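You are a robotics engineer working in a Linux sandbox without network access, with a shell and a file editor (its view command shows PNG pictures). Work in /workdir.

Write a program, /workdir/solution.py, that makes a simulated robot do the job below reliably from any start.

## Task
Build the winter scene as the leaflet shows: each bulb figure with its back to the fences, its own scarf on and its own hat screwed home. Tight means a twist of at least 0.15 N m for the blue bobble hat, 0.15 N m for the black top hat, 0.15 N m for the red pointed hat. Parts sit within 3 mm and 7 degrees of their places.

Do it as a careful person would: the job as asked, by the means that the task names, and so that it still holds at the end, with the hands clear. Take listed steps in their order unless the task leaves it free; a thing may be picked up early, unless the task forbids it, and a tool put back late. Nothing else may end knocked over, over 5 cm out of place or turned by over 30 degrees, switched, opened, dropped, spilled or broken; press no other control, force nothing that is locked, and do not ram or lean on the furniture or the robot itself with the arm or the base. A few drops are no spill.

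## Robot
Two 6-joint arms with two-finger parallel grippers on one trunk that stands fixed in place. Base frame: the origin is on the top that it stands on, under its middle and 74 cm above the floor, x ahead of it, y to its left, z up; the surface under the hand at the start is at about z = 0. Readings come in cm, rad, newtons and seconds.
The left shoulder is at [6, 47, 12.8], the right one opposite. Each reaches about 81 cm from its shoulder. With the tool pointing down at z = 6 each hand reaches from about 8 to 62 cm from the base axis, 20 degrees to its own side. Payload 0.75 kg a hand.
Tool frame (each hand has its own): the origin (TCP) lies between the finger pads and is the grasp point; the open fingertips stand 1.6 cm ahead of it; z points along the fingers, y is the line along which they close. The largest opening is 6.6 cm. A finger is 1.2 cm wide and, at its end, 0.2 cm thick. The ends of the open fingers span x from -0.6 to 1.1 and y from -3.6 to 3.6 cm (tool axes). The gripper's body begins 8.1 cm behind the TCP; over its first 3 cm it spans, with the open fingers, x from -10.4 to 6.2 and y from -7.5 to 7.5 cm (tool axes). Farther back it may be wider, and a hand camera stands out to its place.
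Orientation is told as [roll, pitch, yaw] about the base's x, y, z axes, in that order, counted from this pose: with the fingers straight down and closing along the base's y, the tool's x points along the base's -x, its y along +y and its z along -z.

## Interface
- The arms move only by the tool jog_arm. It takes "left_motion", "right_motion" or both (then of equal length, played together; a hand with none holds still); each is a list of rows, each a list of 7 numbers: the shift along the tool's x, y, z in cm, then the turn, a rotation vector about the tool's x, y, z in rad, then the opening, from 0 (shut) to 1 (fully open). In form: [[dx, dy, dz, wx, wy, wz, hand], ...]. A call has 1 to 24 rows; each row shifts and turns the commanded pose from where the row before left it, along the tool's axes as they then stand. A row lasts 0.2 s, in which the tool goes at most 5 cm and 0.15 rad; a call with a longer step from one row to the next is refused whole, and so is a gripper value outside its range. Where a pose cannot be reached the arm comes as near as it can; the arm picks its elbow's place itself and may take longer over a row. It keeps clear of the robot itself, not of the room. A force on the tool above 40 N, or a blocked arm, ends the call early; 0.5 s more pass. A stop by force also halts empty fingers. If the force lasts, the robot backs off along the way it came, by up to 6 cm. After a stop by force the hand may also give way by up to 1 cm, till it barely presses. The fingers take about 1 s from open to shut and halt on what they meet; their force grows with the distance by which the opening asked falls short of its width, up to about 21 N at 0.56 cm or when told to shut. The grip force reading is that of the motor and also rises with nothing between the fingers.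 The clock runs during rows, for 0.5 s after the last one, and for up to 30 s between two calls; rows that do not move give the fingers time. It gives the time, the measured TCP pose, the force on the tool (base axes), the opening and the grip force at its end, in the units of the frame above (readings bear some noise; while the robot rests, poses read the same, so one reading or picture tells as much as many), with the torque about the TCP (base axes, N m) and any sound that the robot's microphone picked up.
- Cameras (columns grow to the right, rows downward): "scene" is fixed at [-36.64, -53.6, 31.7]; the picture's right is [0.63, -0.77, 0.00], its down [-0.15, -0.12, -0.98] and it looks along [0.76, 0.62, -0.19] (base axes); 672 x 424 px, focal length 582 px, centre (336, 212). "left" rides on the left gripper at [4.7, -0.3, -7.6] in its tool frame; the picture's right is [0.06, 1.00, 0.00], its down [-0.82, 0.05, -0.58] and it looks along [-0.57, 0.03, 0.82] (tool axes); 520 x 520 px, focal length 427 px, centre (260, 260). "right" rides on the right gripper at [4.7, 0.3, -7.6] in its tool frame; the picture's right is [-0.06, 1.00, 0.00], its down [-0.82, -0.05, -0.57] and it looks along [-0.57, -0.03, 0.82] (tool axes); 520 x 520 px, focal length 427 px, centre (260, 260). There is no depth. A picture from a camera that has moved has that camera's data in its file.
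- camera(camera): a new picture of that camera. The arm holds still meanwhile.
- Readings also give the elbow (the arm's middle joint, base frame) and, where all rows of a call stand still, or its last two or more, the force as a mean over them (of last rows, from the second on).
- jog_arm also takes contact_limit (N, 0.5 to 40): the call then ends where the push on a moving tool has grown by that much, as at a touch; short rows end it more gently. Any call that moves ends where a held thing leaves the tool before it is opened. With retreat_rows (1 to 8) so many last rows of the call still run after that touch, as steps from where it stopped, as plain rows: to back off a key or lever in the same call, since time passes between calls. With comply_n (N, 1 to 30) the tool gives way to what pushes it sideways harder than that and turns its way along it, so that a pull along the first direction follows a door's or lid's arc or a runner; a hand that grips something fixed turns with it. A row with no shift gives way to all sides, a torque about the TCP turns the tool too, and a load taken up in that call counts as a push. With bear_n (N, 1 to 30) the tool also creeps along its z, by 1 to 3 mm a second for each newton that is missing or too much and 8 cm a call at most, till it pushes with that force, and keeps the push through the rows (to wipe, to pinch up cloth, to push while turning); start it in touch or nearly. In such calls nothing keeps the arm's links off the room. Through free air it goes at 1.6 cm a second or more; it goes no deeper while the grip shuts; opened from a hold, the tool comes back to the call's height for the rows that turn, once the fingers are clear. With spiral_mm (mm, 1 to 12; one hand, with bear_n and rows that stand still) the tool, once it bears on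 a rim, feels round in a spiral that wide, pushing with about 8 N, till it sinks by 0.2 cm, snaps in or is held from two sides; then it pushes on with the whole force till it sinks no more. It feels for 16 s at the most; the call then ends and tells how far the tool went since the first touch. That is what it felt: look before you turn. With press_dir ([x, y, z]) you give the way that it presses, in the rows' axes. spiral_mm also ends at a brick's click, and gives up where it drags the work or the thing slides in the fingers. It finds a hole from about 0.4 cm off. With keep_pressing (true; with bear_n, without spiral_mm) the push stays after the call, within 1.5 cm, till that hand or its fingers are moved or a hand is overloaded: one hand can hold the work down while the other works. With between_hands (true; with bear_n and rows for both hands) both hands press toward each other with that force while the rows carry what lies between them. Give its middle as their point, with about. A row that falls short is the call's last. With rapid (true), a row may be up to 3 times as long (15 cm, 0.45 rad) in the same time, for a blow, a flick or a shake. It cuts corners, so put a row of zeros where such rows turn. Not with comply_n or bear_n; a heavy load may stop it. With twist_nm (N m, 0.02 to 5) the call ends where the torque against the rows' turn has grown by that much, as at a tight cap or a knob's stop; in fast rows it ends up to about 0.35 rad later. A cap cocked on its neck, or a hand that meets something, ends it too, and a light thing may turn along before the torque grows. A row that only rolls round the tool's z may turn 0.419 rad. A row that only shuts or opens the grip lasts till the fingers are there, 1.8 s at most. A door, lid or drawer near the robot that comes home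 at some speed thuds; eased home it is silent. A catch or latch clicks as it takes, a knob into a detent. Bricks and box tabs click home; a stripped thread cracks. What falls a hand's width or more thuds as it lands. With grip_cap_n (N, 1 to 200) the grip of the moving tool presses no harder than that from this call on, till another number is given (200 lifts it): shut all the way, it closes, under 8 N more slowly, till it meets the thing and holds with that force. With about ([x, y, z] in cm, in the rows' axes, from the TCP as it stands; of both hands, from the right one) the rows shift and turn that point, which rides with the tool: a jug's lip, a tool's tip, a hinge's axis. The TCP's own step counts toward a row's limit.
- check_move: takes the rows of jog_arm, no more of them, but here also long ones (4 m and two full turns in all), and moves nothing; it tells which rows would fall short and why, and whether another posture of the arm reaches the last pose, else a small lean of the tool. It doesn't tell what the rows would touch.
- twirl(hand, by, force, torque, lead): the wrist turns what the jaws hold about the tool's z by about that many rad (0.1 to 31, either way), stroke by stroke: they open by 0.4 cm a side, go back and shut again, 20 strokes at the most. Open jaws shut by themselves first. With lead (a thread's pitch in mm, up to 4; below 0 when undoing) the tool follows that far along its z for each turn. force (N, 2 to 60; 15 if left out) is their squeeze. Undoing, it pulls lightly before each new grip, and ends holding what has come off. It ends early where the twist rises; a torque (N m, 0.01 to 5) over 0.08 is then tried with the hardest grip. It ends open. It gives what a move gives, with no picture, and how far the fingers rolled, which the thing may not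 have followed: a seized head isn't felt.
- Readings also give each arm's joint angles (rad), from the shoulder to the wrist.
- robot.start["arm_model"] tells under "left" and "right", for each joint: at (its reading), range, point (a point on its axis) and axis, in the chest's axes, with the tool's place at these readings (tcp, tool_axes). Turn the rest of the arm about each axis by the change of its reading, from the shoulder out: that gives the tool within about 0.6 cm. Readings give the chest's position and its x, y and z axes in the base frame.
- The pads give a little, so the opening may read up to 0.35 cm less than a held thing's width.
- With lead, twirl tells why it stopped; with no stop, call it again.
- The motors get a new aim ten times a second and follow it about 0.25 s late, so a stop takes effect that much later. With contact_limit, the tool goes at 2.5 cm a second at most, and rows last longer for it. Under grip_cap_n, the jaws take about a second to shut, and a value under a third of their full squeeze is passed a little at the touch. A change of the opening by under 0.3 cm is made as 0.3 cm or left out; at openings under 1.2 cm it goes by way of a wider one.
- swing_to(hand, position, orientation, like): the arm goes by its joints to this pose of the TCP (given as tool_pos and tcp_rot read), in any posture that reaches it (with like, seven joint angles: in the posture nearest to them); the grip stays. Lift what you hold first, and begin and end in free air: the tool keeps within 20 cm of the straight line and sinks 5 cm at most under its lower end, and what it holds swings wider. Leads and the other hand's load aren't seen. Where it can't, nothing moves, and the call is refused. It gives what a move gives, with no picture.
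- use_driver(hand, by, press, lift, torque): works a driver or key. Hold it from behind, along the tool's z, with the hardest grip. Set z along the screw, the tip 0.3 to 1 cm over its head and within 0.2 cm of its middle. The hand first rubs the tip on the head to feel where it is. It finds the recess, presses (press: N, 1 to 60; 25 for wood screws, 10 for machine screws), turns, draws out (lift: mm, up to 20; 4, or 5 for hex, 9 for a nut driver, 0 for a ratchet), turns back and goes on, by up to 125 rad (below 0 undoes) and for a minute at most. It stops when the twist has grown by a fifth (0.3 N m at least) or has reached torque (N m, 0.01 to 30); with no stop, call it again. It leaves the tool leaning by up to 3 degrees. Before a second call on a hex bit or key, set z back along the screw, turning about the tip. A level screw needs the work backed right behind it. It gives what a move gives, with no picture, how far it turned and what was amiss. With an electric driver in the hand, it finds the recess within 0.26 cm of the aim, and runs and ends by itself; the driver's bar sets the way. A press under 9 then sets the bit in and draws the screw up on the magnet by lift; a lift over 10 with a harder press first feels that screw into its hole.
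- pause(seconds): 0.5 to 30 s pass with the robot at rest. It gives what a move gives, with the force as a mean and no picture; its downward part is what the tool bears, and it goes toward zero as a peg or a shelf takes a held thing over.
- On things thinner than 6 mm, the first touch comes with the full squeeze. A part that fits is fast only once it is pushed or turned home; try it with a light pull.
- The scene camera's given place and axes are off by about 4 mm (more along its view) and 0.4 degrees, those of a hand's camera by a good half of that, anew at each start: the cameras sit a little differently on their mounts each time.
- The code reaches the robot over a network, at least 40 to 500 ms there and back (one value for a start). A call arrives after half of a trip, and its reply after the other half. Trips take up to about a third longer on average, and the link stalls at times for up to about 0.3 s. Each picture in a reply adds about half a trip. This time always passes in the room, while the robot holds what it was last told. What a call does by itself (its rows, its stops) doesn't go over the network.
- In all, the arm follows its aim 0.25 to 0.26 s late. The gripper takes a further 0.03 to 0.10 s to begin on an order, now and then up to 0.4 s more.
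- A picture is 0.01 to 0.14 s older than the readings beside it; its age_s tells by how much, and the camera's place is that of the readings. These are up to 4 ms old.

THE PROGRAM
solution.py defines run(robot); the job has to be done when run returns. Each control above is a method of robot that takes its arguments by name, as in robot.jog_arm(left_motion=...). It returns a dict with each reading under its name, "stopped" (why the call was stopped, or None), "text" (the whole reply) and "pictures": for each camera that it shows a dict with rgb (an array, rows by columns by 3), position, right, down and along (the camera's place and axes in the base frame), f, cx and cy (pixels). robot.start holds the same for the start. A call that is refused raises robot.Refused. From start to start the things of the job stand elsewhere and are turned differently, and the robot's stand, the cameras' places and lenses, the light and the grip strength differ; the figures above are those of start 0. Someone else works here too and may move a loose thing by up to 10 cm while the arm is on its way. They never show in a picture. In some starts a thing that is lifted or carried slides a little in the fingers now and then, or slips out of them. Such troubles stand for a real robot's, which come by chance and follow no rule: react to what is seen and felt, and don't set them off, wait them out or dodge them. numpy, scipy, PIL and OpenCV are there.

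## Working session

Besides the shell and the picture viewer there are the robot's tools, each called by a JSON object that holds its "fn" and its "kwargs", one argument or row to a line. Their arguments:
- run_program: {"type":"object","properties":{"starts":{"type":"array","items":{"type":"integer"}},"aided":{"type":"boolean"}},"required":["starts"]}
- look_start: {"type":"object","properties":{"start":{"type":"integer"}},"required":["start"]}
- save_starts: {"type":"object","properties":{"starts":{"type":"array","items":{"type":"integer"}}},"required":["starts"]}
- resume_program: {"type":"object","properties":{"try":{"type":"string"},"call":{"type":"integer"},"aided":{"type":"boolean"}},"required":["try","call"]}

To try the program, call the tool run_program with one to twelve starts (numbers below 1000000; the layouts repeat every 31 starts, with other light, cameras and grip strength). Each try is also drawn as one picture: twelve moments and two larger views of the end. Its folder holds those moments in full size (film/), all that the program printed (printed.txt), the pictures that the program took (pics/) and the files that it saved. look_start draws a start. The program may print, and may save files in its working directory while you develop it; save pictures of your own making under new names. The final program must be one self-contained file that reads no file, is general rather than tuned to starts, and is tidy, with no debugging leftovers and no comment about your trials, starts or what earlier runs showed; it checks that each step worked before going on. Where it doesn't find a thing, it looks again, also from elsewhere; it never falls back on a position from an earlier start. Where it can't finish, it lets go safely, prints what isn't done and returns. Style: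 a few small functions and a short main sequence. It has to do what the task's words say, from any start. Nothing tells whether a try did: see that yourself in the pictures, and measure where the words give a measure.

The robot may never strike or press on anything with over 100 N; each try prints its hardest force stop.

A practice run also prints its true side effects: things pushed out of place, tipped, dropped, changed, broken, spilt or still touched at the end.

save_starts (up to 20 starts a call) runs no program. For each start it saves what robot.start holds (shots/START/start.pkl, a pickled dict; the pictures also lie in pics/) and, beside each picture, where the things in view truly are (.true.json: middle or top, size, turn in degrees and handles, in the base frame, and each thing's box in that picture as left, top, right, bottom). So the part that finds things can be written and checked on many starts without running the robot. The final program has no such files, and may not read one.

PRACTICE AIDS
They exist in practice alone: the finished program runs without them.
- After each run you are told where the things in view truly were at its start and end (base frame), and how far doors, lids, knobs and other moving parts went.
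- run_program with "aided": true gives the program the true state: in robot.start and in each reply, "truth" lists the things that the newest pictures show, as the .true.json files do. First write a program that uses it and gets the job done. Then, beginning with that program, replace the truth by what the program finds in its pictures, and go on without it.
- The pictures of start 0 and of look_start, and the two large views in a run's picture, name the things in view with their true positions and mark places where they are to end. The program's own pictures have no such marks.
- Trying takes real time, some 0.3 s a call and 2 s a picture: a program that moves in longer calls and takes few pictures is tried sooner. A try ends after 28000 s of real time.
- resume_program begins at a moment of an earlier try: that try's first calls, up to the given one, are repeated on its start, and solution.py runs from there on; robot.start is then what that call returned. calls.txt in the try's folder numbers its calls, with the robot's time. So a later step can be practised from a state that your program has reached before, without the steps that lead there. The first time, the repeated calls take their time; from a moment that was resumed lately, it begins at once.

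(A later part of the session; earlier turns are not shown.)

```bash
cd /workdir && wc -l src/*.py && cat build.sh && cat src/l_hands.py
```

```text
   181 src/a_geom.py
   196 src/b_shapes.py
    99 src/c_models.py
   144 src/d_arm.py
   268 src/e_view.py
   166 src/f_move.py
   230 src/g_find.py
   187 src/h_job.py
   248 src/j_plan.py
   202 src/k_see.py
   255 src/l_hands.py
   127 src/z_main.py
  2303 total
#!/bin/bash
# usage: build.sh [dev files...]  -> solution.py
cd /workdir; cat src/[a-y]_*.py "$@" > solution.py; python3 -c "import ast;ast.parse(open('solution.py').read())"; wc -l solution.py


# ---------------------------------------------------------------- taking and placing

def draw_off(arm, thing, grip):
    """Opens the fingers and draws them off the thing; slowly, since it may cling to a pad."""
    arm.set_opening(thing.jaws_for(grip, arm.tool @ grip))
    glide(arm, arm.chain.tool(postures_for(arm, thing, arm.tool @ grip, grip)[2]), 0.3)


def let_go(arm):
    """Leaves the held thing where it is."""
    arm.relax()
    thing, arm.load = arm.load, None
    thing.pose, thing.face_seen = arm.tool @ arm.grip, False
    draw_off(arm, thing, arm.grip)


def approach(scene, arm, thing, start, grip, rise=0.0):
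    """Brings the open fingers before a thing whose pose counts as start; returns that pose as the hand then sees it."""
    turn = inv(thing.pose) @ start
    *later, off = postures_for(arm, thing, start, grip, rise)
    arm.set_opening(thing.jaws_for(grip, start))
    go_to(scene, arm, off, later)
    if thing is not scene.plaque:
        last_look(scene, arm, thing)
    return thing.pose @ turn


def take_hold(arm, thing, start, grip, legs=(0.4, 0.7, 1)):
    """Brings the fingers round the thing and shuts them; returns the grip that they then have."""
    T = start @ inv(grip)
    arrived = ease_to(arm, T, legs)
    for _ in range(4):
        miss = step_between(arm.tool, T)
        if arrived and (miss[5] < -0.2 or length(miss[3:]) > 0.35):
            arrived = ease_to(arm, T, (1,))
    if arrived:
        miss = step_between(arm.tool, T)
        arm.set_opening(0)
        if abs(arm.width - thing.width_in(grip)) < 0.45:
            return nudged(np.eye(4), miss * [0, 1, 0, 1, 0, 1]) @ grip
    draw_off(arm, thing, grip)
    raise Trouble(f"the fingers have missed the {thing.name}")


def grasp(scene, arm, thing, start, grip, rise=0.0):
    return take_hold(arm, thing, approach(scene, arm, thing, start, grip, rise), grip)


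def pick_up(scene, thing, move):
    arm, lift = move.arm, lift_for(thing)
    arm.grip, arm.load = grasp(scene, arm, thing, move.start, move.grip, lift), thing
    glide(arm, shift(z=lift) @ arm.tool, 0.6)


def hand_over(scene, give, take):
    """Passes the held thing from one hand to the other."""
    giver, taker, thing = give.arm, take.arm, give.arm.load
    go_to(scene, giver, giver.chain.solve(give.end @ inv(give.grip)))
    sight_load(scene, giver)
    ease_to(giver, give.end @ inv(giver.grip), (1, 1))
    thing.pose = giver.tool @ giver.grip
    grip = grasp(scene, taker, thing, thing.pose @ inv(give.end) @ take.start, take.grip)
    let_go(giver)
    taker.grip, taker.load = grip, thing
    taker.check_load()


def height_over(arm, place):
    return (arm.tool @ arm.grip)[2, 3] - place[2, 3]


def line_up(arm, goal, within):
    """Lowers the held thing through the air, over and over, until it comes to rest this near the goal.

    Sticky joints land a little differently each time; after a steady descent they go on straight.
    """
    outward = unit((goal[:3, 3] - arm.chain.shoulder) * [1, 1, 0])
    sideways, stick = np.cross(UP, outward), FRICTION_LAG[0] * length(goal[:3, 3] - arm.chain.shoulder)
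    for attempt in range(14):
        here = arm.tool @ arm.grip
        miss, turn = goal[:3, 3] - here[:3, 3], rot_vector(goal[:3, :3] @ here[:3, :3].T)
        askew = length(turn * [1, 1, 1.6]) > 0.9 * DEG + within / 10
        if attempt and length(miss * [1, 1, 0.35]) < within * (1 + attempt / 12) and not askew:
            return
        if askew:
            turned = pose(rot(turn) @ arm.aim[:3, :3], arm.aim[:3, 3] + np.cross(turn, arm.tool[:3, 3] - here[:3, 3]) + UP)
            arm.jog(arm.steps_through([arm.motors.solve(turned)], 1))
        swing = not attempt or askew or abs(miss @ sideways) > 0.6 * within
        miss = miss * (1 if attempt < 2 else 0.7) - (0 if swing else (miss @ sideways) * sideways) - askew * UP
        rows = zip((1.2, 1.5, 1.5, 1.5, 1.25, 1, 0.75, 0.5, 0.25, 0), (0, -2, -2, -0.5, 1, 1, 0, 0, 0, 0))
        if not arm.slide([miss + up * UP + swing * side * stick * sideways for up, side in rows]):
            raise Trouble(f"the {arm.side} arm does not bring the {arm.load.name} over its place")


def sink(arm, depth, slack):
    """Lowers the tool in small steps; returns whether it went down this far without being held up."""
    top = arm.tool[2, 3]
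    for asked in itertools.count(0.2, 0.2):
        arm.slide([-0.1 * UP, -0.2 * UP])
        gone = top - arm.tool[2, 3]
        if gone > depth or asked - gone > slack:
            return gone > depth


def press_home(arm, place):
    """Lowers the held thing till it bears lightly on something; returns whether it has got to the place."""
    sink(arm, height_over(arm, place) + 0.4, 0.5)
    return height_over(arm, place) < (0.75 if arm.load.thread else 0.3)


def enter(arm, place, attempt):
    """Takes the held thing from over its place into the mouth of it; returns whether it has gone in."""
    thing = arm.load
    if not (thing.snug or thing.thread):
        return ease_to(arm, place @ shift(z=thing.depth + 0.3) @ inv(arm.grip), (1,)) and \
            ease_to(arm, place @ shift(z=1.5) @ inv(arm.grip))
    aside = 0.04 * max(attempt - 1, 0) ** 0.5 * rot_z(2.4 * attempt)[:, 0]
    line_up(arm, place @ shift(*aside[:2], thing.depth + 0.3), 0.045 if thing.snug else 0.08)
    return sink(arm, height_over(arm, place) - thing.depth + 0.3, 0.45)


def put_in(scene, arm, spot):
    """Puts the held thing into its place, given in its base's frame; where it is held up, it is raised and measured again."""
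    thing, rise = arm.load, rise_for(arm.load)
    follow_plaque(scene)
    at, over, off = postures_for(arm, thing, thing.base.pose @ spot, arm.grip, rise)
    go_to(scene, arm, over, (at, off))
    for attempt in range(10):
        ease_to(arm, thing.base.pose @ spot @ shift(z=thing.depth + 0.6 * (rise - thing.depth)) @ inv(arm.grip), (1,))
        sight_load(scene, arm, thing.base)
        place = thing.base.pose @ spot
        if enter(arm, place, attempt) and press_home(arm, place):
            let_go(arm)
            thing.pose, thing.caught = place, thing.thread > 0
            return
        way = rise - height_over(arm, place) + 0.5
        arm.slide([UP * height for height in np.linspace(0, way, 5)[1:]])
    raise Trouble(f"the {thing.name} does not go into its place")


def set_upright(scene, thing):
    """Rights a part that leans in its place, without lifting it out."""
    move = plan_moves(scene, thing)[0]
    arm = move.arm
    arm.grip, arm.load = grasp(scene, arm, thing, move.start, move.grip), thing
    ease_to(arm, thing.nearest_place(move.start) @ inv(arm.grip), (1, 1))
    let_go(arm)


def set_down(scene, arm, rest):
    """Sets the held thing down on the table."""
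    at, over, off = postures_for(arm, arm.load, rest, arm.grip, 2.6)
    go_to(scene, arm, over, (at, off))
    with suppress(Unseen):
        sight_load(scene, arm)
    rest = rest @ pose(rot_z(heading(inv(rest) @ arm.tool @ arm.grip)))
    if not ease_to(arm, shift(z=0.4) @ rest @ inv(arm.grip), (0.5, 1)):
        raise Trouble(f"the {arm.load.name} does not get down to the table")
    press_home(arm, rest)
    let_go(arm)


def put_away(scene, arm):
    """Sets down what the arm holds wherever there is room for it, or else where it is."""
    thing = arm.load
    thing.pose = arm.tool @ arm.grip
    ways = (Holds(arm, thing, ends, [arm.grip], 2.6, scene.around(thing), 0.2)
            for lying in (not thing.stands, thing.stands) for ends in rests(scene, thing, lying))
    for holds in itertools.islice((holds for holds in ways if holds.best()[0] < np.inf), 3):
        with suppress(Trouble):
            set_down(scene, arm, holds.pose_for(0))
        if not arm.load:
            return
    sink(arm, 30, 0.8)
    let_go(arm)


def shift_plaque(scene):
    """Where the arms reach the plaque badly, slides it a little, pinched at the front of its middle pocket."""
    follow_plaque(scene)
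    plaque, goal = scene.plaque, better_plaque_pose(scene)
    if goal is None:
        return
    grips = [plaque.pinches[0].grip(turn, pitch) for turn, pitch in grid((0, 180), (0, -20, 20)) * DEG]
    holds = [[Holds(arm, plaque, [T], grips, 0, scene.around(plaque)) for T in (plaque.pose, goal)] for arm in scene.arms]
    cost, arm, grip = min(((here.best(g)[0] + there.best(g)[0], here.arm, grip) for here, there in holds
                           for g, grip in enumerate(grips)), key=lambda option: option[0])
    if cost < np.inf:
        grip = grasp(scene, arm, plaque, plaque.pose, grip)
        for _ in range(2):
            glide(arm, goal @ inv(grip), 0.4, still=1)
            arm.learn()
        arm.forget_aim()
        arm.jog([np.zeros(6)])
        plaque.pose = flattened(arm.tool @ grip)
        draw_off(arm, plaque, grip)


# ---------------------------------------------------------------- screwing

STROKE = 1.92
SEATED, ENOUGH, TIGHT = 0.09, 0.17, 0.21  # N m; not far above, the fingers slip round a hat and lever it aside


def screwing_hold(scene, hat):
    """The arm and the grip with which the hat is best turned from straight above, through a whole stroke."""
    options, place = [], shift(*hat.places()[0][:3, 3])
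    for arm in scene.arms:
        outward = np.arctan2(*(hat.middle - arm.chain.shoulder)[1::-1])
        grips = [hat.pinches[0].grip(outward + share * STROKE) for share in (0.5, 0.25, 0, -0.25, -0.5)]
        holds = Holds(arm, hat, [place], grips, hat.sunk - hat.thread, scene.around(hat), 0)
        options.append((max(holds.best(g)[0] for g in range(len(grips))), arm, grips[0]))
    cost, arm, grip = min(options, key=lambda option: option[0])
    if cost == np.inf:
        raise Trouble(f"no hand reaches the {hat.name} from above")
    return arm, grip


def stroke(arm, hat, grip, angle, twist):
    """Takes the hat anew, turns it by the angle and lets go; returns whether the twist has ended the stroke early."""
    start = pose(rot_z(-STROKE * (angle < 0)), hat.pose[:3, 3])
    back = step_between(arm.tool, start @ inv(grip))
    arm.jog([back * [0, 0, 0.125, 0, 0, 0]] * 8)
    take_hold(arm, hat, start, grip, (1, 1) if length(back[3:]) < 1 else (0.4, 0.7, 1))
    before, sunk = arm.tool, hat.sunk
    arm.jog([np.array([0, 0, 1, 0, 0, PITCH]) * angle / 24] * 24, twist_nm=twist)
    held_fast = "torque" in (arm.link.reply["stopped"] or "")
    hat.turned += step_between(before, arm.tool)[2]
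    hat.pose = shift(z=sunk - hat.sunk) @ hat.pose
    if arm.width < 0.8 * hat.width_in(grip):
        arm.slide([UP * height for height in np.linspace(0.5, 7, 14)])
        raise Trouble(f"the fingers have slipped off the {hat.name}")
    if held_fast or twist > SEATED:  # a fingertip that has dug in would take the hat along, but it slips out sideways
        arm.set_opening(arm.width + 0.6)
        arm.jog([np.array([0, 0, -0.05 * np.sign(angle), 0, 0, 0])] * 7)
    arm.set_opening(hat.jaws_for(grip, hat.pose))
    return held_fast


def screw_home(scene, hat):
    """Screws the hat on, quickly down to its seat and then slowly till it is tight. One that jams early is undone."""
    arm, grip = screwing_hold(scene, hat)
    approach(scene, arm, hat, shift(*hat.pose[:3, 3]), grip)
    whole, fast = hat.thread / PITCH, False
    while not fast and hat.turned < 2 * whole:
        fast = stroke(arm, hat, grip, STROKE, SEATED) and any(stroke(arm, hat, grip, 0.42, twist) for twist in (TIGHT, TIGHT, ENOUGH))
    hat.placed, hat.tight = False, fast and hat.turned > 0.8 * whole
    for _ in range(0 if hat.tight else 1 + int(min(hat.turned, whole) / STROKE)):
        stroke(arm, hat, grip, -STROKE, 2 * TIGHT)
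    draw_off(arm, hat, grip)
    if not hat.tight:
        hat.turned = 0.0
        raise Trouble(f"the {hat.name} has not taken its thread")
```

```bash
cd /workdir && cat src/d_arm.py src/f_move.py
```

```text
# ---------------------------------------------------------------- arm

OPENING = 6.6
FRICTION_LAG = np.array([0.3, 0.55, 0.6, 0.25, 0.25, 0.45]) * DEG
ERROR_SPREAD = np.r_[np.array([0.8, 0.3, 0.35, 3, 1.5, 3.5, 0.17, 0.17, 0.17]) * DEG, 0.17, 0.17, 0.17,
                     0.3 * DEG, 0.3 * DEG, 0.3, 0.3, 0.1]


class Link:
    """The robot, and its newest readings of both arms."""

    def __init__(self, robot):
        self.robot, self.start, self.reply = robot, robot.start, robot.start

    def call(self, control, **arguments):
        self.reply = getattr(self.robot, control)(**arguments)
        return self.reply


class Arm:
    """One arm. Its aim and readings are in the motors' terms; all other poses are true ones, that is, calibrated."""

    def __init__(self, link, side):
        self.link, self.side = link, side
        self.motors, self.chain = (Chain(link.start["arm_model"][side], np.array(link.start["chest position"]))
                                   for _ in range(2))
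        self.foot = ARM_BASE, shift(*self.chain.shoulder[:2])
        self.mount = self.lens = inv(self.read_pose()) @ camera_pose(link.start["pictures"][side])
        self.errors = np.zeros(len(ERROR_SPREAD))
        self.sag, self.way = np.zeros(6), np.zeros(6)
        self.aim, self.opening = self.read_pose(), min(self.width, OPENING)
        self.load = self.grip = self.table_colour = None
        self.booked = []  # postures that the other arm has to leave room for

    def read(self, name):
        return np.array(self.link.reply[f"{self.side}_{name}"])

    def read_pose(self):
        return pose(Rotation.from_euler("xyz", self.read("tcp_rot")).as_matrix() @ FINGERS_DOWN,
                    self.read("tool_pos"))

    @property
    def width(self):
        return float(self.read("grip_width"))

    @property
    def q(self):
        return self.motors.solve(self.read_pose())

    @property
    def tool(self):
        return self.chain.tool(self.q)

    def assume(self, errors):
        """Takes these joint offsets and errors of the camera's mount and of the arm's stand as true."""
        self.errors, self.chain.offsets, self.lens = errors, errors[:6], nudged(self.mount, errors[6:12])
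        self.chain.stand = nudged(shift(*self.chain.shoulder), np.insert(errors[12:], 2, 0))

    def pieces(self, q=None, width=None):
        """The shapes and poses of the hand, the limbs and what the hand holds."""
        elbow, wrist, tool = self.chain.links(self.q if q is None else q)
        limbs = [(LIMB, pose(axes_along(b - a), a)) for a, b in ((self.chain.shoulder, elbow), (elbow, wrist))]
        load = [(self.load.shape, tool @ self.grip)] if self.load else []
        return hand_pieces(tool, self.width if width is None else width) + limbs + load

    def jog(self, steps, **options):
        """Plays steps of the aim (turn, shift); returns whether they all ran as asked."""
        for first in range(0, len(steps), 24):
            part = steps[first:first + 24]
            rows = [[*map(float, s[3:]), *map(float, s[:3]), self.opening / OPENING] for s in part]
            reply = self.link.call("jog_arm", **{f"{self.side}_motion": rows}, **options)
            for step in part:
                self.aim = nudged(self.aim, step)
            cut_short = reply["stopped"] or "out of reach" in reply["text"]
            if cut_short:
                self.forget_aim()
            self.check_load()
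            if cut_short:
                return False
        return True

    def check_load(self):
        thing = self.load
        if thing and (self.width < 0.55 * thing.width_in(self.grip) or "left the tool" in (self.link.reply["stopped"] or "")):
            thing.pose, self.load = self.tool @ self.grip, None
            thing.lose()
            raise Dropped(f"the {thing.name} has slipped out of the fingers")

    def forget_aim(self):
        self.aim = self.read_pose()
        self.sag, self.way = np.zeros(6), np.zeros(6)

    def steps_through(self, aims, pace):
        """Row steps that take the aim through these joint angles, none longer than the pace; short ones at full stretch."""
        steps, here = [], self.aim
        start = self.motors.solve(here)
        for end in aims:
            longest = min(pace, 0.3 + 16 * (min(start[2], end[2]) - self.motors.crook) ** 2)
            for count in itertools.count(1):
                poses = [here] + [self.motors.tool(start + (end - start) * (k + 1) / count) for k in range(count)]
                leg = np.array([step_between(a, b) for a, b in zip(poses, poses[1:])])
                if length(leg[:, :3]).max() < 0.145 and length(leg[:, 3:]).max() < longest:
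                    break
            steps += list(leg)
            start, here = end, poses[-1]
        return steps

    def aim_for(self, q):
        """The aim that holds the joints at q: it leads by what friction and weight take."""
        return q + self.sag + self.way * FRICTION_LAG

    def follow(self, path, pace=3.5, still=0, **options):
        """Follows a path of joint angles."""
        before, aims = self.q, []
        for q in path:
            moving = np.abs(q - before) > 0.15 * DEG
            self.way = np.where(moving, np.sign(q - before), self.way)
            aims.append(self.aim_for(q))
            before = np.where(moving, q, before)
        return self.jog(self.steps_through(aims, pace) + [np.zeros(6)] * still, **options)

    def learn(self, share=0.7):
        """Notes how far the joints have come to rest from their aim, in free air."""
        self.sag += share * (self.motors.solve(self.aim) - self.aim_for(self.q))

    def relax(self):
        """Brings the aim back to where the arm is, so that it presses on nothing."""
        self.way = np.zeros(6)
        self.follow([self.q])

    def slide(self, offsets, **options):
        """Shifts the aim, a row for each of these offsets from where it is now; the hand keeps its direction."""
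        steps = np.diff([np.zeros(3), *offsets], axis=0) @ self.aim[:3, :3]
        return self.jog([np.r_[0, 0, 0, step] for step in steps], **options)

    def set_opening(self, width, **options):
        self.opening = float(np.clip(width, 0, OPENING))
        self.jog([np.zeros(6)], **options)

    def picture(self):
        shot = self.link.robot.camera(camera=self.side)["pictures"][self.side]
        return View(self, shot)


# ---------------------------------------------------------------- moving among things

LOOKING_AXES = [hand_axes(*angles) for angles in grid(np.arange(0, 360, 20), np.arange(-75, 76, 15), (-20, 0, 20)) * DEG]


def gap_between(moving, fixed, enough=5.0):
    """The least distance from the moving pieces to the fixed ones, up to what is enough."""
    for shape, T in moving:
        middle = carry(T, shape.middle)
        near = [(s, S) for s, S in fixed if length(carry(S, s.middle) - middle) < s.radius + shape.radius + enough]
        points = carry(T, shape.points) if near else None
        for other, S in near:
            local = (points - S[:3, 3]) @ S[:3, :3]
            local = local[(np.abs(local - other.middle) < other.half + max(enough, 0)).all(1)]
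            enough = min(enough, other.distance(local).min(initial=enough))
    return enough


def lowest(pieces):
    """The height of the pieces' lowest point, leaving out the limbs."""
    return min(T[2, 3] + (shape.points @ T[2, :3]).min() for shape, T in pieces if shape is not LIMB)


def straight(chain, A, B, step=1.0):
    """Joint angles along the straight way between two tool poses."""
    way = step_between(A, B)
    count = 1 + int(max(length(way[3:]) / step, length(way[:3]) / 0.1))
    return [chain.solve(nudged(A, way * (k + 1) / count)) for k in range(count)]


def joint_distance(a, b):
    """About the longest way that a point of the hand travels between two postures."""
    return length((a - b) * [50, 50, 40, 22, 22, 11])


def route(arm, goal, obstacles, margin, height=13.0):
    """Postures that lead to the goal by free air: clear of the obstacles and well above the table."""
    ends = [arm.q, goal]

    def room_at(q):
        pieces = arm.pieces(q)
        return np.array([gap_between(pieces, obstacles, margin), min(lowest(pieces[:3]), lowest(pieces) + height / 2)])

    rooms = [room_at(q) for q in ends]

    def free(q):
        """Near its ends the way may be about as tight and as low as they are."""
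        near_ends = [room - 0.1 + np.array([0.05, 0.25]) * joint_distance(q, end) for room, end in zip(rooms, ends)]
        return (room_at(q) >= np.min([(margin, height), *near_ends], 0)).all()

    def open_way(a, b):
        shares = np.linspace(0, 1, 2 + int(joint_distance(a, b) / 2.5))[1:]
        return all(free(a + (b - a) * s) for s in np.random.default_rng(0).permutation(shares))

    def stops_near(q):
        """The posture itself, then ever more raised and drawn back ones that can be reached from it."""
        yield q
        T, inward = arm.chain.tool(q), unit(arm.chain.shoulder - arm.chain.tool(q)[:3, 3]) * [1, 1, 0]
        for up, back, tip in ((6, 0, 0), (6, 0, 0.3), (6, 4, 0), (12, 5, 0), (12, 0, 0.5), (12, 12, 0), (20, 10, 0.4),
                              (2, 12, 0), (25, 20, 0.5)):
            stop = arm.chain.solve(pose(rot(tip * np.cross(UP, inward)) @ T[:3, :3], T[:3, 3] + up * UP + back * inward))
            stop = arm.chain.eased(q + wrap(stop - q))
            if open_way(q, stop):
                yield stop

    firsts, lasts = [], []
    for first, last in itertools.zip_longest(stops_near(ends[0]), stops_near(goal)):
        known = len(firsts), len(lasts)
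        firsts += [] if first is None else [first]
        lasts += [] if last is None else [last]
        for (i, a), (j, b) in itertools.product(enumerate(firsts), enumerate(lasts)):
            if (i >= known[0] or j >= known[1]) and open_way(a, b):
                return [a] * (i > 0) + [b] * (j > 0) + [goal]
    return None


def travel(scene, arm, goal):
    """Takes the arm to a posture by free air, slowly where that is narrow; returns whether it got there."""
    for margin, pace in ((2.5, 3.5), (1.5, 1.5)):
        stops = route(arm, goal, scene.obstacles(arm), margin)
        if stops:
            break
    else:
        return False
    arm.booked = []
    if not arm.follow([q for stop in stops for q in (stop, stop, stop)], pace):
        if scene.link.reply["stopped"]:
            raise Trouble(f"the {arm.side} arm was stopped on its way")
        return False
    arm.learn()
    return True


def park(scene, arm):
    """Draws the arm back to its own side; returns whether it got there."""
    homes = (pose(hand_axes(0, -20 * DEG), (32, side * arm.chain.shoulder[1], z)) for side, z in ((0.95, 30), (0.8, 36)))
    return any(travel(scene, arm, arm.chain.solve(home)) for home in homes)


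def go_to(scene, arm, goal, later=()):
    """Takes the arm to a posture, and the other arm out of its way, also for the postures that come later."""
    mate = scene.other(arm)
    mate.booked = []
    in_the_way = not mate.load and min(gap_between(arm.pieces(q), mate.pieces(), 4) for q in (goal, *later)) < 4
    if in_the_way or not travel(scene, arm, goal):
        if mate.load or not (park(scene, mate) and travel(scene, arm, goal)):
            raise Trouble(f"the {arm.side} arm finds no way")
    for _ in range(3):
        if joint_distance(arm.q, goal) > 0.6:
            arm.follow([goal], still=1)
            arm.learn()
    arm.booked = list(later)


def glide(arm, T, pace=1.0, **options):
    """Moves the tool in a straight line."""
    return arm.follow(straight(arm.chain, arm.tool, T, pace), 1.5 * pace, **options)


def ease_to(arm, T, legs=(0.4, 0.7, 1)):
    """Glides to a pose in legs that take up what the joints lag; returns False where something is in the way."""
    start = arm.tool
    for share in legs:
        goal = nudged(start, share * step_between(start, T))
        glide(arm, goal, 0.7, still=1)
        if length(step_between(arm.tool, goal)[3:]) > 1.1:
            return False
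        arm.learn()
    return True


def viewpoints(arm, target, distance):
    """Postures, with the camera's place, that have the target just clear of the fingertips."""
    sight = carry(arm.lens, distance * unit(np.array([0, -0.22, 1.0])))
    tools = np.array([pose(R, target - R @ sight) for R in LOOKING_AXES])
    postures = arm.chain.solve(tools)
    within = (arm.chain.eased(postures) == postures).all(1)
    return zip(postures[within], (tools @ arm.lens)[within, :3, 3])


def look(scene, arm, points, distances=(30,), slope=60 * DEG, earlier=(), without=(), floor=13.0):
    """Takes a picture of the points from a clear place, looking down at about the slope and unlike the earlier views."""
    points = np.atleast_2d(points)
    target, obstacles, options, here = points.mean(0), scene.obstacles(arm), [], arm.q
    screens = scene.screens(arm, without)
    if arm.opening < OPENING:
        arm.set_opening(OPENING)
    for rank, distance in enumerate(distances):
        for q, eye in viewpoints(arm, target, distance):
            way = unit(eye - target)
            alike = sum(np.exp(-(length(way - unit(view.eye - target)) / 0.8) ** 2) for view in earlier)
            cost = 2 * (np.arcsin(way[2]) - slope) ** 2 + 3 * alike + 0.15 * rank + joint_distance(q, here) / 300
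            options.append((cost, q, eye))
    good = []
    for cost, q, eye in sorted(options, key=lambda option: option[0]):
        if len(good) > 3 and cost > good[3][0]:
            break
        if lowest(arm.pieces(q)) > floor and gap_between(arm.pieces(q), obstacles, 2.5) >= 2.5:
            covered = hidden(eye, points, screens).mean()
            good = sorted(good + [(cost + 3 * covered, q)] * int(covered < 0.8), key=lambda option: option[0])
    for _, q in good[:8]:
        if travel(scene, arm, q):
            return scene.picture(arm)
    return None
```

```bash
cd /workdir && cat src/k_see.py src/z_main.py
```

```text
# ---------------------------------------------------------------- looking about

PLAQUE_GUESSES = ((32, 5, 0), (28, -10, 0), (28, 20, 0))
TABLE_POINTS = ((26, -12), (26, -32), (46, -32), (46, -12), (44, 6), (24, 6), (26, 26), (26, 46), (48, 46), (48, 26))


def calibrate_arms(scene):
    """Finds the plaque and, from its looks from many sides, the errors of both arms. Returns the views."""
    plaque, sightings, views, odd = scene.plaque, [], [], False
    for k in range(48):
        wanting = [arm for arm in scene.arms if sum(view.arm is arm for view, *_ in sightings) < 8]
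        if not wanting:
            break
        arm, own = wanting[0], [view for view in views if view.arm is wanting[0]]
        if not views or views[-1].arm is not arm:
            park(scene, scene.other(arm))
        target, distances = (PLAQUE_GUESSES[k % 3], (38,)) if plaque.pose is None else (plaque.pose[:3, 3], (32, 38))
        view = look(scene, arm, target, distances, (65, 50, 75)[k % 3] * DEG, own, [plaque])
        views += [view] if view else []
        fit = view and sight_plaque(view, plaque.pose)
        if fit:
            sightings.append((view, inv(view.pose) @ fit.pose, fit.information))
            plaque.pose, misses = calibrate(scene.arms, sightings, fit.pose)
            if misses.max() > 15:  # once, the sighting is bad; twice running, the plaque has been moved
                sightings = sightings[-1:] if odd else sightings[:-1]
                plaque.pose, _ = calibrate(scene.arms, sightings, plaque.pose)
            odd = misses.max() > 15 and not odd
    else:
        raise Trouble("the plaque is not found")
    for view in views:
        view.place()
    for arm in scene.arms:
        arm.table_colour = table_colour([view for view, *_ in sightings if view.arm is arm], plaque.pose)
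    return views


def look_at(scene, points, distances, slope, earlier=(), without=(), floor=13.0):
    """A list with a picture of the points by an empty hand: the nearer one, till it has had its turns."""
    def cost(arm):
        return length(arm.chain.shoulder - np.atleast_2d(points)[0]) + 25 * max(sum(view.arm is arm for view in earlier) - 2, 0)

    for arm in sorted(scene.arms, key=cost):
        mate = scene.other(arm)
        for make_way in () if arm.load else (False,) if mate.load else (False, True):
            if make_way:
                park(scene, mate)
            view = look(scene, arm, points, distances, slope * DEG, earlier, without, floor)
            if view:
                return [view]
    return []


def look_over(scene, spots):
    """Two pictures of each of these spots on the table."""
    views = []
    for x, y in spots:
        first = look_at(scene, (x, y, 3), (34, 40), 70, (), scene.things)
        views += first + look_at(scene, (x, y, 3), (34, 40), 50, first, scene.things)
    return views


def find_in(scene, thing, views, near):
    """Finds the thing in the views, first near a point and then anywhere; returns whether it is found."""
    fit = find(thing, views, scene.pieces(), near, 18)
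    if fit.merit < SURE + 0.05:
        fit = max(fit, find(thing, views, scene.pieces()), key=lambda fit: fit.merit)
    return thing.adopt(fit)


def survey(scene):
    """Looks over the whole table and finds what is on it, the most striking things first."""
    views = calibrate_arms(scene) + look_over(scene, TABLE_POINTS)
    views += [view for y in (-8, 18) for view in look_at(scene, (58, y, 8), (46,), 35)]
    (penguin, snowman, elf), scarves, (bobble_hat, top_hat, pointed_hat), fences, trees = scene.steps
    scene.ground, scene.furniture = Ground(views), []
    found = [thing.middle for thing in scarves if thing.adopt(find(thing, views, scene.pieces()))]
    scene.furniture = scene.ground.furniture(views, np.median(found or [(30, -20, 0)], 0))
    for thing in (bobble_hat, pointed_hat, *trees, elf, snowman, penguin, top_hat, *fences):
        _, board_pose = scene.furniture[0 if thing.snug else 1]
        find_in(scene, thing, views, board_pose[:3, 3])


def follow_plaque(scene):
    """Looks whether the plaque has been moved; a new place is believed once a second picture bears it out."""
    plaque, others, views, places = scene.plaque, scene.pieces([scene.plaque]), [], [scene.plaque.pose]
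    for _ in range(8):
        for view in look_at(scene, carry(places[-1], PLAQUE.rim[::12] + 0.2 * UP), (38, 45), 65, views, [plaque]):
            for T in places:
                fit = fit_outline(PLAQUE, T, [view], doubt(0.02, 0.4, 0.004, 0.1), others, (9, 7, 5, 4, 3, 2, 2))
                if fit.good(18, 0.75) and length(carry(fit.pose, PLAQUE.rim) - carry(T, PLAQUE.rim)).max() < 0.5:
                    scene.move_base(plaque, T)
                    return
            fit = sight_plaque(view, plaque.pose, others)
            if fit:
                places.append(fit_outline(PLAQUE, flattened(fit.pose), [view], doubt(0.05, 1, 0.0005, 0.01), others).pose)
            views.append(view)
    raise Trouble("the plaque is not seen")


def inspect(scene, thing):
    """Looks closely at a thing, at a figure till its face shows; returns whether it is about where it was thought to be."""
    views, others, there = [], scene.pieces([thing]), False
    for count in range(1, 7):
        points = carry(thing.pose, thing.shape.points[::len(thing.shape.points) // 10])
        views += look_at(scene, points, (24, 30, 37), 45, views, [thing, thing.base, *scene.riders(thing)])
        if count > 1 and views:
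            fit = find_near(thing, views, others)
            if fit.merit < SURE + 0.2 and thing.middle[2] < 7:
                fit = max(fit, find(thing, views, others, thing.middle, 3.5), key=lambda fit: fit.merit)
            there = thing.adopt(fit)
            faceless = thing.shape.marks and lean(thing.pose) < 45 * DEG and not thing.face_seen
            if (fit.merit > SURE or count > 3) and not (there and faceless):
                break
    return there


def locate(scene, thing):
    """Makes sure where a thing is; one that is gone is sought near where it was, then all over the table."""
    if thing.pose is not None and inspect(scene, thing):
        return
    thing.lose()
    for near in (None,) if thing.last_seen is None else (thing.last_seen, None):
        views = look_over(scene, TABLE_POINTS if near is None else near[:2] + grid((-5, 5), (-5, 5)))
        if thing.adopt(find(thing, views, scene.pieces(), near, 16)) and inspect(scene, thing):
            return
        thing.lose()
    raise Trouble(f"the {thing.name} is not found")


def last_look(scene, arm, thing):
    """Corrects the thing's pose by what the hand sees that is about to take it. One picture tells nothing of distance."""
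    view, others = scene.picture(arm), scene.pieces([thing])
    across = axes_along(thing.middle - view.eye)[:, :2]
    guesses = [shift(*across @ step) @ thing.pose for step in grid(*[(0, -0.45, 0.45)] * 2)]
    fits = [fit_outline(thing.shape, T, [view], doubt(0.01, 0.1), others, (12, 8, 5, 3)) for T in guesses]
    masked = masks_for(thing, thing.pose, [view], others)
    for fit in fits:
        fit.likeness = likeness(thing.shape, fit.pose[None], masked)[0]
    moves = [(carry(fit.pose, thing.shape.middle) - thing.middle) @ across for fit in fits]
    fit, move = max(zip(fits, moves), key=lambda pair: pair[0].support + pair[0].likeness - 0.3 * pair[1] @ pair[1])
    if fit.likeness < 0.05 and fit.support < 0.4:
        raise Trouble(f"the {thing.name} is no longer where it was")
    thing.pose = shift(*across @ move) @ thing.pose
    return fit


def lined_up(scene, base, views, others, focus):
    """Finds where the plaque or a figure now stands, and returns the views corrected so that each has it just there."""
    upright = doubt(0.02, 0.3, 0.0005, 0.01) if base is scene.plaque else doubt(0.01, 0.15, 0.004, 0.02)
    fit = fit_outline(base.shape, base.pose, views, upright, others, (9, 7, 5, 3, 3))
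    if not fit.good(30, 0.3):
        raise Trouble(f"the {base.name} is no longer where it was")
    scene.move_base(base, fit.pose)
    fits = [fit_outline(base.shape, base.pose, [view], doubt(0.25 * DEG, 0.1), others, (5, 3, 2, 2), focus=focus) for view in views]
    return [view.moved(base.pose @ inv(fit.pose)) for view, fit in zip(views, fits)]


def fit_load(arm, views, others, turn, move):
    """The fit of what the arm holds, which may have slid by about this much; it is truest at the tips."""
    shape, guess = arm.load.shape, arm.tool @ arm.grip
    masked = [(view, view.unexplained(view.robot[1:3])) for view in views]
    fit = max((fit_outline(shape, guess, views, doubt(2 * turn, 2 * move), others, (9, 7, 5, 4, 3, 2), start)
               for start in poses_near(shape, guess, masked, turn, move)), key=lambda fit: fit.count)
    fit.pose = fit_outline(shape, fit.pose, views, doubt(0.15, 0.3, 0.004), others, (4, 3, 2, 2),
                           focus=carry(fit.pose, arm.load.tips)).pose
    return fit


def sight_load(scene, arm, base=None):
    """Measures how the held thing lies in the fingers, as seen against the base that it is to go into or onto."""
    thing, T, views = arm.load, arm.tool @ arm.grip, []
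    points = np.r_[carry(T, thing.shape.points[::len(thing.shape.points) // 12]), [T[:3, 3] - UP] * 6]
    for turn, move in ((0.1, 0.4), (0.3, 1.0)):
        for _ in range(2):
            views += look_at(scene, points, (19, 24, 30, 38), 28, views, [thing, base], 7.5)
        arm.check_load()
        seen = views + [scene.picture(arm)]
        if base:
            seen = lined_up(scene, base, seen, scene.pieces([scene.plaque, base]) + [(thing.shape, T)], carry(T, thing.tips) - UP)
        seen = [view.moved(arm.tool @ inv(view.tools[arm])) for view in seen]
        fit = fit_load(arm, seen, scene.pieces([scene.plaque]), turn, move)
        if fit.good(50, 0.38):
            arm.grip = inv(arm.tool) @ fit.pose
            return
    raise Unseen(f"the {thing.name} is not seen well in the fingers")


def review(scene):
    """Looks over what has been placed; what is in doubt no longer counts as placed."""
    follow_plaque(scene)
    views = []
    for x in (-8, 8, -8, 8):
        views += look_at(scene, carry(scene.plaque.pose, (x, 0, 7)), (32, 38), 45, views, scene.things)
    for thing in scene.things:
        if thing.placed:
            thing.settle()
    for thing in scene.things:
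        if thing.placed and not scene.covered(thing):
            fit = find_near(thing, views, scene.pieces([thing]))
            thing.placed = fit.merit > SURE and thing.in_place(fit.pose)


# ---------------------------------------------------------------- main sequence

def persist(action, *arguments):
    """Does something, and up to twice more if it gives trouble, unless a held thing has been lost."""
    for _ in range(2):
        try:
            return action(*arguments)
        except Dropped:
            raise
        except Trouble as trouble:
            print(f"Trying again: {trouble}.")
    return action(*arguments)


def bring(scene, thing):
    """Takes a thing to its place, or to where it can be taken better."""
    moves = plan_moves(scene, thing)
    final = moves[-1]
    spot = inv(thing.base.pose) @ final.end
    pick_up(scene, thing, moves[0])
    for give, take in itertools.pairwise(moves):
        persist(hand_over, scene, give, take)
        park(scene, give.arm)
    if final.last:
        persist(put_in, scene, final.arm, spot)
    else:
        set_down(scene, final.arm, final.end)


def bring_back(scene, hat):
    """Puts back a figure that has left its pocket with its hat on; meanwhile it is one thing with what it wears."""
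    figure, z, crown = hat.base, hat.spot[2] - hat.sunk, hat.pinches[0]
    own, ring, T = (figure.shape, figure.pinches), next(t for t in scene.things if t.base is figure), hat.pose @ shift(z=-z)
    for thing in (figure, ring, hat):
        thing.lose()
    figure.pose, figure.shape, figure.pinches = T, figure.shape.topped(hat.shape, z), (Pinch(crown.point + z * UP, crown.width),)
    build(scene, [[figure]])
    if figure.placed:
        figure.shape, figure.pinches = own
        ring.pose, hat.pose = ring.places()[0], hat.places()[0]


def retrieve(scene, hat):
    """Sees to a hat that was put on and is not in its place: it sits askew, has taken its figure along, or has come off."""
    figure = hat.base
    if hat.in_place(hat.pose, 10 * DEG):
        screw_home(scene, hat)
    elif inspect(scene, figure) and figure.in_place(figure.pose):
        hat.caught, hat.turned, hat.tight = False, 0.0, False
    else:
        bring_back(scene, hat)


def advance(scene, thing):
    """Brings a thing one move nearer to being done; returns whether it had to be touched."""
    locate(scene, thing)
    if thing.tries > 1 and not thing.in_place(thing.pose):
        follow_plaque(scene)
    if thing.in_place(thing.pose):
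        thing.settle()
        if thing.done:
            return False
        screw_home(scene, thing)
    elif thing.caught:
        retrieve(scene, thing)
    elif thing.in_place(thing.pose, 9 * DEG) and (thing.tries % 4 or scene.covered(thing)):
        set_upright(scene, thing)
    else:
        bring(scene, thing)
    return True


def free_hands(scene):
    """Sets down what the hands hold and draws both arms back."""
    for arm in scene.arms:
        with suppress(Trouble):
            if arm.load:
                put_away(scene, arm)
    for arm in scene.arms:
        with suppress(Trouble):
            park(scene, arm)


def next_thing(steps):
    """Of the earliest step that is not finished, the part that has given the least trouble."""
    for step in steps:
        undone = [thing for thing in step if not thing.done]
        if undone:
            return min(undone, key=lambda thing: thing.troubles)
    return None


def build(scene, steps):
    """Works through the steps in their order, and looks the work over at the end and after any trouble."""
    touched = False
    while touched or next_thing(steps):
        thing = next_thing(steps)
        if not thing:
            persist(review, scene)
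            touched = False
        elif thing.troubles > 5 or thing.tries > 14:
            return
        else:
            thing.tries += 1
            try:
                touched |= advance(scene, thing)
            except Trouble as trouble:
                print(f"Trying again: {trouble}.")
                thing.troubles += 1
                free_hands(scene)
                persist(review, scene)


def run(robot):
    scene = Scene(robot)
    try:
        persist(survey, scene)
        with suppress(Trouble):
            persist(shift_plaque, scene)
        build(scene, scene.steps)
    except (Trouble, robot.Refused) as trouble:
        print(f"Stopped: {trouble}.")
    free_hands(scene)
    undone = [thing.name for thing in scene.things if not thing.done]
    print("Not done: " + ", ".join(undone) + "." if undone else "The winter scene is built.")
```

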